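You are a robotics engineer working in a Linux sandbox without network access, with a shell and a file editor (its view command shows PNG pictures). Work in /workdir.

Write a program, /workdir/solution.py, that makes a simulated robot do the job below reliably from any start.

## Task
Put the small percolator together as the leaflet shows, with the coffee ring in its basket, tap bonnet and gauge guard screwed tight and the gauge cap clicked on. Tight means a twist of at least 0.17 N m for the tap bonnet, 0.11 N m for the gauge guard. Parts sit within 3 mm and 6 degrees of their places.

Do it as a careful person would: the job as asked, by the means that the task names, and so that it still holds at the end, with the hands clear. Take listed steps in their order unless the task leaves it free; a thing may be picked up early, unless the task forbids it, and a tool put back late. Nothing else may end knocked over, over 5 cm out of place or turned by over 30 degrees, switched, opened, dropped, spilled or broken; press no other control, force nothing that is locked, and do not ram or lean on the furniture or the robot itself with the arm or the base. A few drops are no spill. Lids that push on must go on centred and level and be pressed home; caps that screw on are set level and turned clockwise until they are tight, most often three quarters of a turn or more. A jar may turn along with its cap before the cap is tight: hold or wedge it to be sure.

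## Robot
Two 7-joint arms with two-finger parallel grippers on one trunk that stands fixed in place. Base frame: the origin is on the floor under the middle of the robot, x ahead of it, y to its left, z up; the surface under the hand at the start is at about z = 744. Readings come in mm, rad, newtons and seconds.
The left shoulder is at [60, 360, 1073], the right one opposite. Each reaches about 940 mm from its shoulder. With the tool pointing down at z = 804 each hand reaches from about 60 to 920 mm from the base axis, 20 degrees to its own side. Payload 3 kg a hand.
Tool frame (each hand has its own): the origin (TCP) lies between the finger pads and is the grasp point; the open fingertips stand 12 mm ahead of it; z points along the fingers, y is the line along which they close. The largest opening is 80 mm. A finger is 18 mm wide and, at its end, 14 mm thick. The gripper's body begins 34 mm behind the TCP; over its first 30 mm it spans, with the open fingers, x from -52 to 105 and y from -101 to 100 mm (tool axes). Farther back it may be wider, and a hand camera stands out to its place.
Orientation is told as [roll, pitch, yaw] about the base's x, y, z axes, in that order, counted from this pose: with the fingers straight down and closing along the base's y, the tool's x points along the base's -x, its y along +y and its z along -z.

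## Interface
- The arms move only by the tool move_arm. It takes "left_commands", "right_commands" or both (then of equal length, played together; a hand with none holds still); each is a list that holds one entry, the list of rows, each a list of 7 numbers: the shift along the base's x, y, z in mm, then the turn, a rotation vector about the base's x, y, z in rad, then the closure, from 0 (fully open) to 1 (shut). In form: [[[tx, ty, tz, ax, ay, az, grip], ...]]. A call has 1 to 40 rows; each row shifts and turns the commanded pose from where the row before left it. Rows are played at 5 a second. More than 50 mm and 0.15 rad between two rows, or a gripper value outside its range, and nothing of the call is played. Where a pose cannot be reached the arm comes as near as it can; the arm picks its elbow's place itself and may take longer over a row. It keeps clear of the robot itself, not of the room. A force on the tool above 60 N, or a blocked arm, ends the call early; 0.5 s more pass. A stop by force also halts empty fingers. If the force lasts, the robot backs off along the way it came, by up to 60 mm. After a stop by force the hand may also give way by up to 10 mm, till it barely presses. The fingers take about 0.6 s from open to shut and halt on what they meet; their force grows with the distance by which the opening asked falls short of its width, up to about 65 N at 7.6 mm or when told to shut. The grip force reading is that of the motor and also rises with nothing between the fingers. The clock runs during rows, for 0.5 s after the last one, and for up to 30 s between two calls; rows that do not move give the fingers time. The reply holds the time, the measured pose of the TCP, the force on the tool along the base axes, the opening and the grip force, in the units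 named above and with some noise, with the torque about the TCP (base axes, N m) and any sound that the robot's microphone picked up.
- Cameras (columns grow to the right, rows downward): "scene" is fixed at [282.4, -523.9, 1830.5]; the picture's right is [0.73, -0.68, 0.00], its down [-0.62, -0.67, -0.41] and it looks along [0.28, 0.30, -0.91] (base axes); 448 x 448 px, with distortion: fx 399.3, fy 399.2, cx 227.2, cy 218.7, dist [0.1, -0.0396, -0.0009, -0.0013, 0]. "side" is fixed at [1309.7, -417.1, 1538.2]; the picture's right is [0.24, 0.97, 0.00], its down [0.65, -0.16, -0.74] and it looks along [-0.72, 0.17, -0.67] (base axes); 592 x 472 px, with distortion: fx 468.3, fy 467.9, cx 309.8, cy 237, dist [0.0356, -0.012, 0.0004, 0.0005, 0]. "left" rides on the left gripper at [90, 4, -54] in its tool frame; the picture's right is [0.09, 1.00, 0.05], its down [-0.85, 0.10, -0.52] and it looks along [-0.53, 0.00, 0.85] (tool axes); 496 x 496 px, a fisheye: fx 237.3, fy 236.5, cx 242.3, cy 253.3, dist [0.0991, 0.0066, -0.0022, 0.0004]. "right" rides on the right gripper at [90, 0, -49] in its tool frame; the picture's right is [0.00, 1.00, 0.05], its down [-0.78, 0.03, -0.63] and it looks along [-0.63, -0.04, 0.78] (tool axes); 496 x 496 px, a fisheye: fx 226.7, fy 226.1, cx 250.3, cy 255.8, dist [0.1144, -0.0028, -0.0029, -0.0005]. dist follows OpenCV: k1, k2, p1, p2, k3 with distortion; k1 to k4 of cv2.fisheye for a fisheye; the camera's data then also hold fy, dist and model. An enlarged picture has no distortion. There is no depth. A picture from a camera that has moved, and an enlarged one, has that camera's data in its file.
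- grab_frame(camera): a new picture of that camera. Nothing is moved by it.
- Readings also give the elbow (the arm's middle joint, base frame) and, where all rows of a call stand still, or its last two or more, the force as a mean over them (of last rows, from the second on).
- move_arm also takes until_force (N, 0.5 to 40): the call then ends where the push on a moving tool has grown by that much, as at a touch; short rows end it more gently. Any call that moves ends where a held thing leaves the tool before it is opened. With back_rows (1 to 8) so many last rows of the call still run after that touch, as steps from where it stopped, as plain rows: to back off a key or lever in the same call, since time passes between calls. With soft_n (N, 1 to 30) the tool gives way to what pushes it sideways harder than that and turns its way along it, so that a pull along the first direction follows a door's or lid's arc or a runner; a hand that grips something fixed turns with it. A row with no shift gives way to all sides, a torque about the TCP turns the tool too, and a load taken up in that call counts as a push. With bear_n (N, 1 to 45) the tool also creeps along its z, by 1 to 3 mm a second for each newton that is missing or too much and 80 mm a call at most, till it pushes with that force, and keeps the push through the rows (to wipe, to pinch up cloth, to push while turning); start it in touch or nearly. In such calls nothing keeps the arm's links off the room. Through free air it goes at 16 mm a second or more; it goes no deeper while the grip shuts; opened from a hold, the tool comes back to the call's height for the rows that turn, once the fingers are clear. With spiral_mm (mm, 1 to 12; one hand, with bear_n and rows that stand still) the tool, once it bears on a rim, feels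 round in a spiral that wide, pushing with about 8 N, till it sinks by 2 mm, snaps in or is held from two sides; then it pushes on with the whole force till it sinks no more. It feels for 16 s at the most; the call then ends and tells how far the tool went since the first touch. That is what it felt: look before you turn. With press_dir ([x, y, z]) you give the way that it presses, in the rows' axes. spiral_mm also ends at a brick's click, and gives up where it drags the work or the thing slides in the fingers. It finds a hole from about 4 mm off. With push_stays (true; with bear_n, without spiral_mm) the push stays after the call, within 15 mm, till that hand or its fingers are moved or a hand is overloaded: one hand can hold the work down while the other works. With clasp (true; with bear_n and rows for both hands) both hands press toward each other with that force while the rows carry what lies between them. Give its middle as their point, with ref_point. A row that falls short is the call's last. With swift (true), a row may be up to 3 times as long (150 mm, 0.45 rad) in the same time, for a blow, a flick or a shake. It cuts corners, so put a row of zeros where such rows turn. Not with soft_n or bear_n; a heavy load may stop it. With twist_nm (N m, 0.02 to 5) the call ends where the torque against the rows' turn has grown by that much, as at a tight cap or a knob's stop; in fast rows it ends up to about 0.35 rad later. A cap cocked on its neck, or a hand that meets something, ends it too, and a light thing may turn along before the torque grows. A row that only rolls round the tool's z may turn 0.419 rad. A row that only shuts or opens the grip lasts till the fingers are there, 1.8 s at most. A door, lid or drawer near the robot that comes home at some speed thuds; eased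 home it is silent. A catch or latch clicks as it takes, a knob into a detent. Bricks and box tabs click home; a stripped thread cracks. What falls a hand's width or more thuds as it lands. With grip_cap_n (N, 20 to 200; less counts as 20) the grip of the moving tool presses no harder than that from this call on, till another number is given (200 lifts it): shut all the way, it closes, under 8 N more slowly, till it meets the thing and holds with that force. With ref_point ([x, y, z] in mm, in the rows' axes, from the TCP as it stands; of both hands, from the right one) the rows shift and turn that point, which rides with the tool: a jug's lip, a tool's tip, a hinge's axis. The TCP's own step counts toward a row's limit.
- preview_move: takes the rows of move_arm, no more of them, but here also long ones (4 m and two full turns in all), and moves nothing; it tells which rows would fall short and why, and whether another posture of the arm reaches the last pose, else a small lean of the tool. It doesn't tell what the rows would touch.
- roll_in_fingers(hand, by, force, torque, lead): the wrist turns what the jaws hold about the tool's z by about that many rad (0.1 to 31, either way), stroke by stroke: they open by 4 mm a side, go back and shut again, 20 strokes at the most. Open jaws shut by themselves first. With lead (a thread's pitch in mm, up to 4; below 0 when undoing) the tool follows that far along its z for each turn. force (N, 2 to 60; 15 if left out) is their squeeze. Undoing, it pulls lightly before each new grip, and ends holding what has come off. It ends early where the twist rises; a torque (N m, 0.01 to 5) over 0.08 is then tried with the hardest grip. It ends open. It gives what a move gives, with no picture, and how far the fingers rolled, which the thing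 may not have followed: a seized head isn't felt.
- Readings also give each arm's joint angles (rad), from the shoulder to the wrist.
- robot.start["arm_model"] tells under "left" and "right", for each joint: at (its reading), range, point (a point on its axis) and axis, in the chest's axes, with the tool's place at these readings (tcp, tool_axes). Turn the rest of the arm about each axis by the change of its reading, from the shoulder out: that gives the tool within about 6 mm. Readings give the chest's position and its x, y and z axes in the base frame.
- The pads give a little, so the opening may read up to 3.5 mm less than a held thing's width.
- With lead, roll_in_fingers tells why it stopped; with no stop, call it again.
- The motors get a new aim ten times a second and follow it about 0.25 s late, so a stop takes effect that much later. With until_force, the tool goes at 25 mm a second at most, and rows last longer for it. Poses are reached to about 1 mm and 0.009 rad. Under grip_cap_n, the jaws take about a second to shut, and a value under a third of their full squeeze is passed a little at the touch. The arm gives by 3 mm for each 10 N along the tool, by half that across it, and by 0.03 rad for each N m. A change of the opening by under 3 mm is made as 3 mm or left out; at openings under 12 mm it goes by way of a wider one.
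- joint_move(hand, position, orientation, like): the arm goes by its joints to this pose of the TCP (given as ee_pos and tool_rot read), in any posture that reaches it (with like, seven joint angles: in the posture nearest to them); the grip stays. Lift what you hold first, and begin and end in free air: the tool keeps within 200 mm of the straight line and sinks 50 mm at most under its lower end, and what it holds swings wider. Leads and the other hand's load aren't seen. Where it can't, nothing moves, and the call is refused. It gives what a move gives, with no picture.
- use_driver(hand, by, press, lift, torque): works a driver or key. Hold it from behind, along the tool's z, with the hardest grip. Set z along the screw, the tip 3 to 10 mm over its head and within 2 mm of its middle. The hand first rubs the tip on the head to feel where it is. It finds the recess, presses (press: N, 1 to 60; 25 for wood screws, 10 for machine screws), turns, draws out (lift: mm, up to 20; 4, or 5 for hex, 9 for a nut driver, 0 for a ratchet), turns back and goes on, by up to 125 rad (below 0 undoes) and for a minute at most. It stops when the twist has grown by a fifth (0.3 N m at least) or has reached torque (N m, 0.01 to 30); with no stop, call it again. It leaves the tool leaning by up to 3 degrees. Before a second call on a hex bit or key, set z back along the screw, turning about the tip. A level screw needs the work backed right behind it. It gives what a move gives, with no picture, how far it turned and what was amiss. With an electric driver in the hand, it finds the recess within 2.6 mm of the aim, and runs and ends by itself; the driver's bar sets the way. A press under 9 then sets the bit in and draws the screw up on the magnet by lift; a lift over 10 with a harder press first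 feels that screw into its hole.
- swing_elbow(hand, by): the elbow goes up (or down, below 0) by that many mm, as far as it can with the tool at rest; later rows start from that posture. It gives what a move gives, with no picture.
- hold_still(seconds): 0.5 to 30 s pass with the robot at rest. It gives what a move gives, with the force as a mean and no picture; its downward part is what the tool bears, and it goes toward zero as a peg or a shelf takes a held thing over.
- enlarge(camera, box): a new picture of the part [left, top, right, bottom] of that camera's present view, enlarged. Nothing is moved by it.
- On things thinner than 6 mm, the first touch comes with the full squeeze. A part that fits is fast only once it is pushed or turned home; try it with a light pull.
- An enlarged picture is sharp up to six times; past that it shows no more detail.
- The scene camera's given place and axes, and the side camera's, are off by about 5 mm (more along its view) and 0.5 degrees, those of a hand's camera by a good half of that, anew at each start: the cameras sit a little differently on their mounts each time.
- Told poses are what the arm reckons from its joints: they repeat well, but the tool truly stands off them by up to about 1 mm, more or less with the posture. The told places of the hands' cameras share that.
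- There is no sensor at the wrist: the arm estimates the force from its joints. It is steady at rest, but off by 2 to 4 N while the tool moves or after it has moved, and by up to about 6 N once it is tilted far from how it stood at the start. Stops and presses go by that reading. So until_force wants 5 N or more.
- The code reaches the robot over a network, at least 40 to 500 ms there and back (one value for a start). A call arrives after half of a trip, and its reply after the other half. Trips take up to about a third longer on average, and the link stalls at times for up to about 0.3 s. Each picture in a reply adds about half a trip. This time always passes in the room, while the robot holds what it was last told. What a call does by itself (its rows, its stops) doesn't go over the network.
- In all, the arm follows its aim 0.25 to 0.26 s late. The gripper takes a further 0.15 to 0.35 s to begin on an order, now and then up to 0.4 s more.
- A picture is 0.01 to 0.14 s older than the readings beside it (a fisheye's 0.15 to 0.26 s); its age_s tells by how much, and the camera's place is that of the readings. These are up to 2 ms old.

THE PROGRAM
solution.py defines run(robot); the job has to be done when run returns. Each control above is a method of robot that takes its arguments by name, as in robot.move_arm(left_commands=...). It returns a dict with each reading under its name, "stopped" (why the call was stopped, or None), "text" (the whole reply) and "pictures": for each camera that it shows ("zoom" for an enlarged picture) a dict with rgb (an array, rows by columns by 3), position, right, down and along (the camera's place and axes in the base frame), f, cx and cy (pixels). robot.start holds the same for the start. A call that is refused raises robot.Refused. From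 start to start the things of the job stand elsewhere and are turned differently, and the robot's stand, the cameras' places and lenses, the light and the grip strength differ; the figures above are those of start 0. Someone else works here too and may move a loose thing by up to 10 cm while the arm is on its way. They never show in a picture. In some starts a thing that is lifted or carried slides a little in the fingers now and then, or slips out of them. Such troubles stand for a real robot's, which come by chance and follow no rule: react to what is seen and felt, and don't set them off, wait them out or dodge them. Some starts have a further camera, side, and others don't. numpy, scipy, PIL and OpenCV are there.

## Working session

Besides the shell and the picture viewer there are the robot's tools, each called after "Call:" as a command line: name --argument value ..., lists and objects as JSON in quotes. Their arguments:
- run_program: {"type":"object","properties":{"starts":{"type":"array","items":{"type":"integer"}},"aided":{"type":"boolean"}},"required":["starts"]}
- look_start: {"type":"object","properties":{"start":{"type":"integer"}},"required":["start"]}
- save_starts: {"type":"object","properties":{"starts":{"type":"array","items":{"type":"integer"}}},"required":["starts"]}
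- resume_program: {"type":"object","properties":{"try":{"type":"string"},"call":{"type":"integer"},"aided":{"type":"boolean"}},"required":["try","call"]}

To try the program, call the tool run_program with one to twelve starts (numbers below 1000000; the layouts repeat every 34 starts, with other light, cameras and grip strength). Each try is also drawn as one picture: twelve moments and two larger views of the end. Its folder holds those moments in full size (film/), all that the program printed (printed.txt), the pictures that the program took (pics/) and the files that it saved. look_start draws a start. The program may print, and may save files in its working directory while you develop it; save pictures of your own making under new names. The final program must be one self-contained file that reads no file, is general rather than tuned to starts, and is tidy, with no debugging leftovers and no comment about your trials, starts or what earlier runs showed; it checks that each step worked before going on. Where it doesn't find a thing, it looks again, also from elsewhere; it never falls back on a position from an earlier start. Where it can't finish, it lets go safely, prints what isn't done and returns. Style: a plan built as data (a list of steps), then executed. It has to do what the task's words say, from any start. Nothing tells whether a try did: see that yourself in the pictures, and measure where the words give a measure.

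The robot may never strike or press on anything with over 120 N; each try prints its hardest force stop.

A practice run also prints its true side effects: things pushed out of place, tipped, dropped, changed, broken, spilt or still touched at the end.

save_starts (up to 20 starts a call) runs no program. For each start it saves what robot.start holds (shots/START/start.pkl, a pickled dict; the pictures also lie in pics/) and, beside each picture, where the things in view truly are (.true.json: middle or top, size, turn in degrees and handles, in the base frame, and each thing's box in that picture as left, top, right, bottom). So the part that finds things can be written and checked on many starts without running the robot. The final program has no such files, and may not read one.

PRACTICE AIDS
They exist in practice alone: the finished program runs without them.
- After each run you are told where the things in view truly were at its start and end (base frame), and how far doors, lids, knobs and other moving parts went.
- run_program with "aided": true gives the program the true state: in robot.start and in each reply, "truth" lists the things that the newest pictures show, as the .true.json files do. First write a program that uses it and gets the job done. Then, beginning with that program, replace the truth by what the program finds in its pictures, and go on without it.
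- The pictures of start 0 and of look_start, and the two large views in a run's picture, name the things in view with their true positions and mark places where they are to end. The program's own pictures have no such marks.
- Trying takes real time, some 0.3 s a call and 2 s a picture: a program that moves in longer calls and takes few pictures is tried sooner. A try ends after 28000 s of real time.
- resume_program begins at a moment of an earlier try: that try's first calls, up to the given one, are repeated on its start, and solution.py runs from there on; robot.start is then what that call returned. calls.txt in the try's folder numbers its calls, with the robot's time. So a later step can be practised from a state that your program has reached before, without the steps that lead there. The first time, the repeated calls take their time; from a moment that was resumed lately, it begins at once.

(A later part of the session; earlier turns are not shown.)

View /workdir/m_final_a.png

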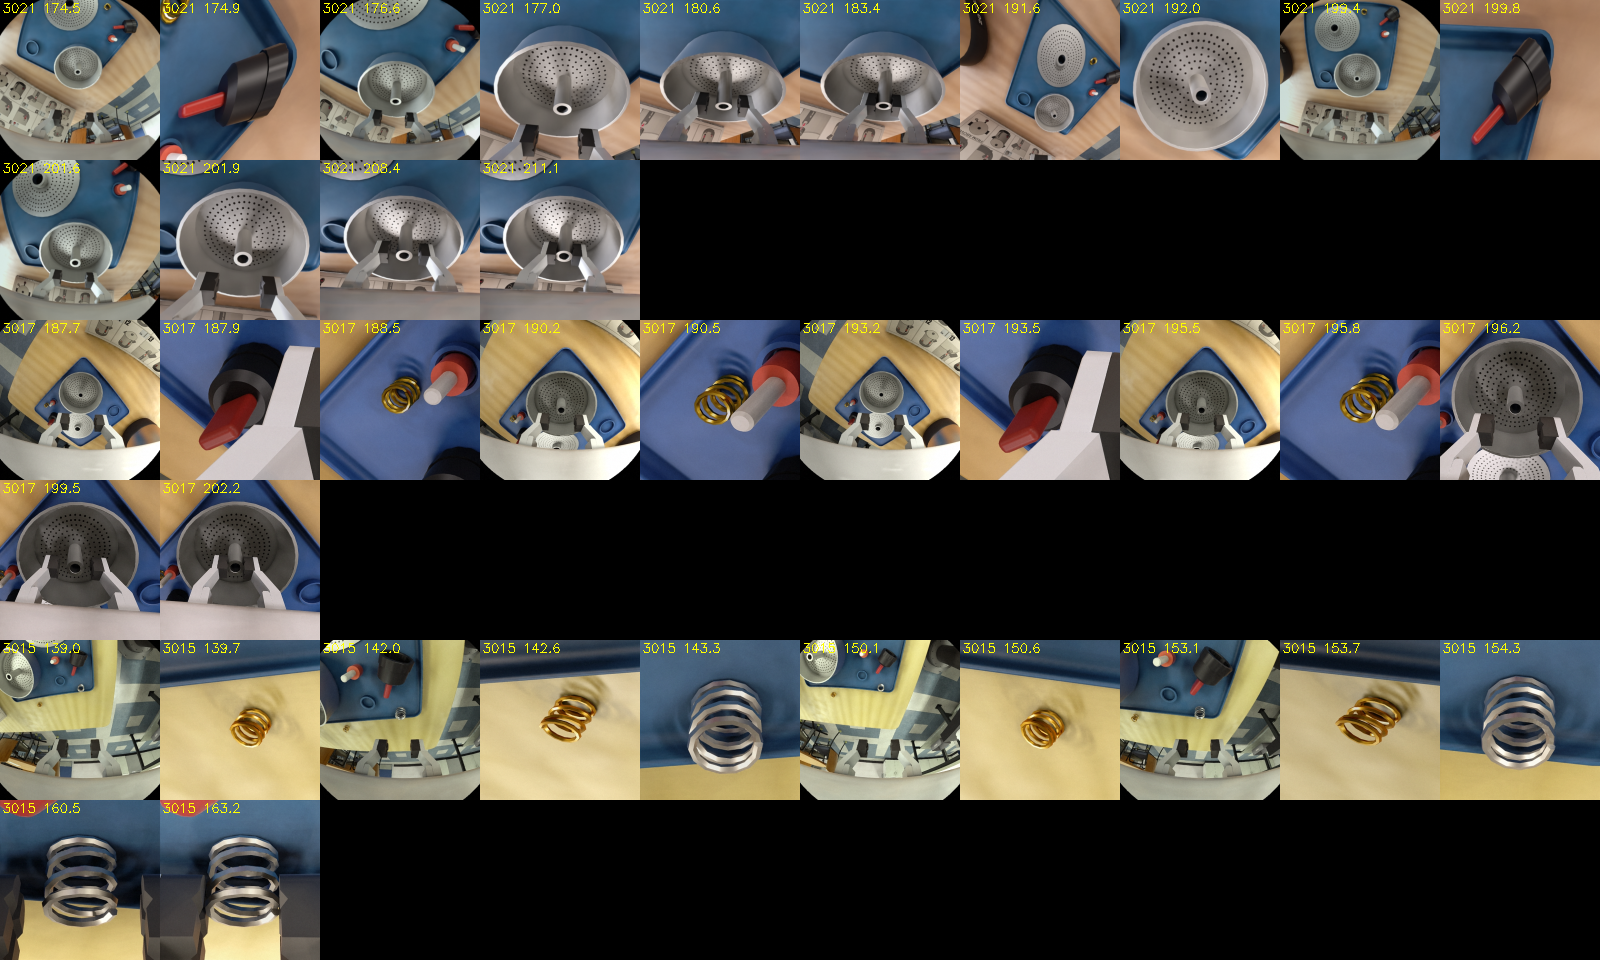

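View /workdir/m_final_b.png

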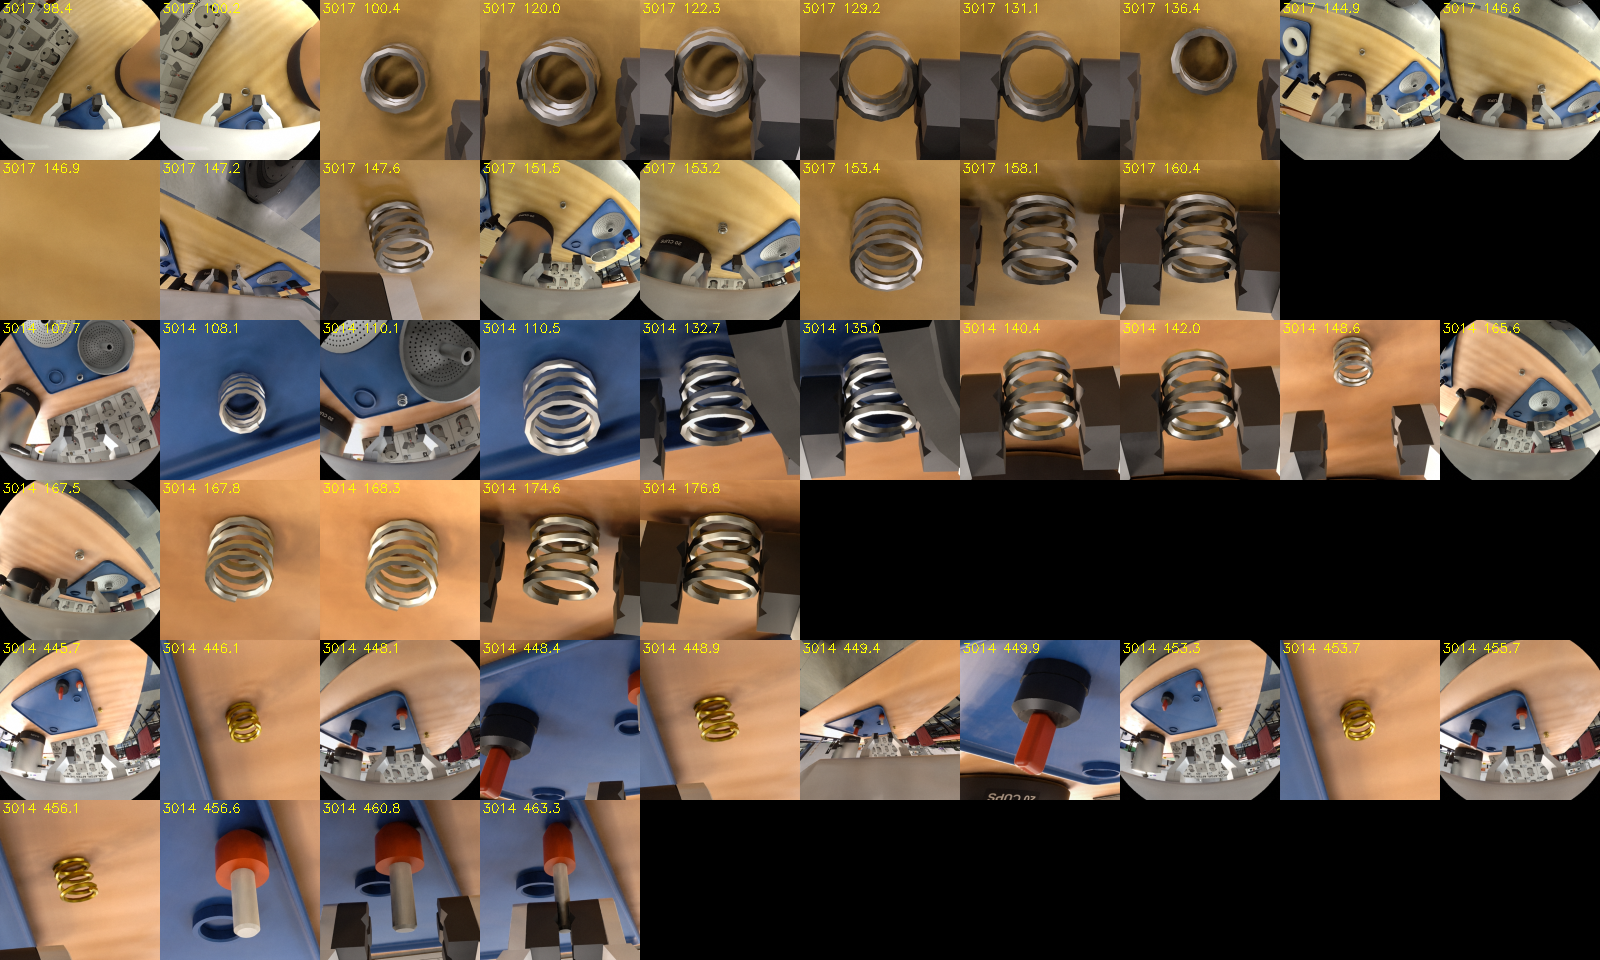

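```bash
cd /workdir && cmp solution.py runs/087_start3013/solution.py && cmp solution.py runs/088_start3022/solution.py && echo "solution.py is the file that ran in all ten tries" && grep -n "^import\|^from" solution.py
```

```text
solution.py is the file that ran in all ten tries
6:import re
7:import time
8:from contextlib import contextmanager, nullcontext, suppress
9:from copy import copy
10:from dataclasses import dataclass, field, replace
11:from functools import cached_property, lru_cache, partial
12:from itertools import islice
13:from math import atan2, ceil, cos, pi, radians as rad, sin
15:import cv2
16:import numpy as np
17:from scipy.spatial import cKDTree
18:from scipy.spatial.transform import Rotation
```

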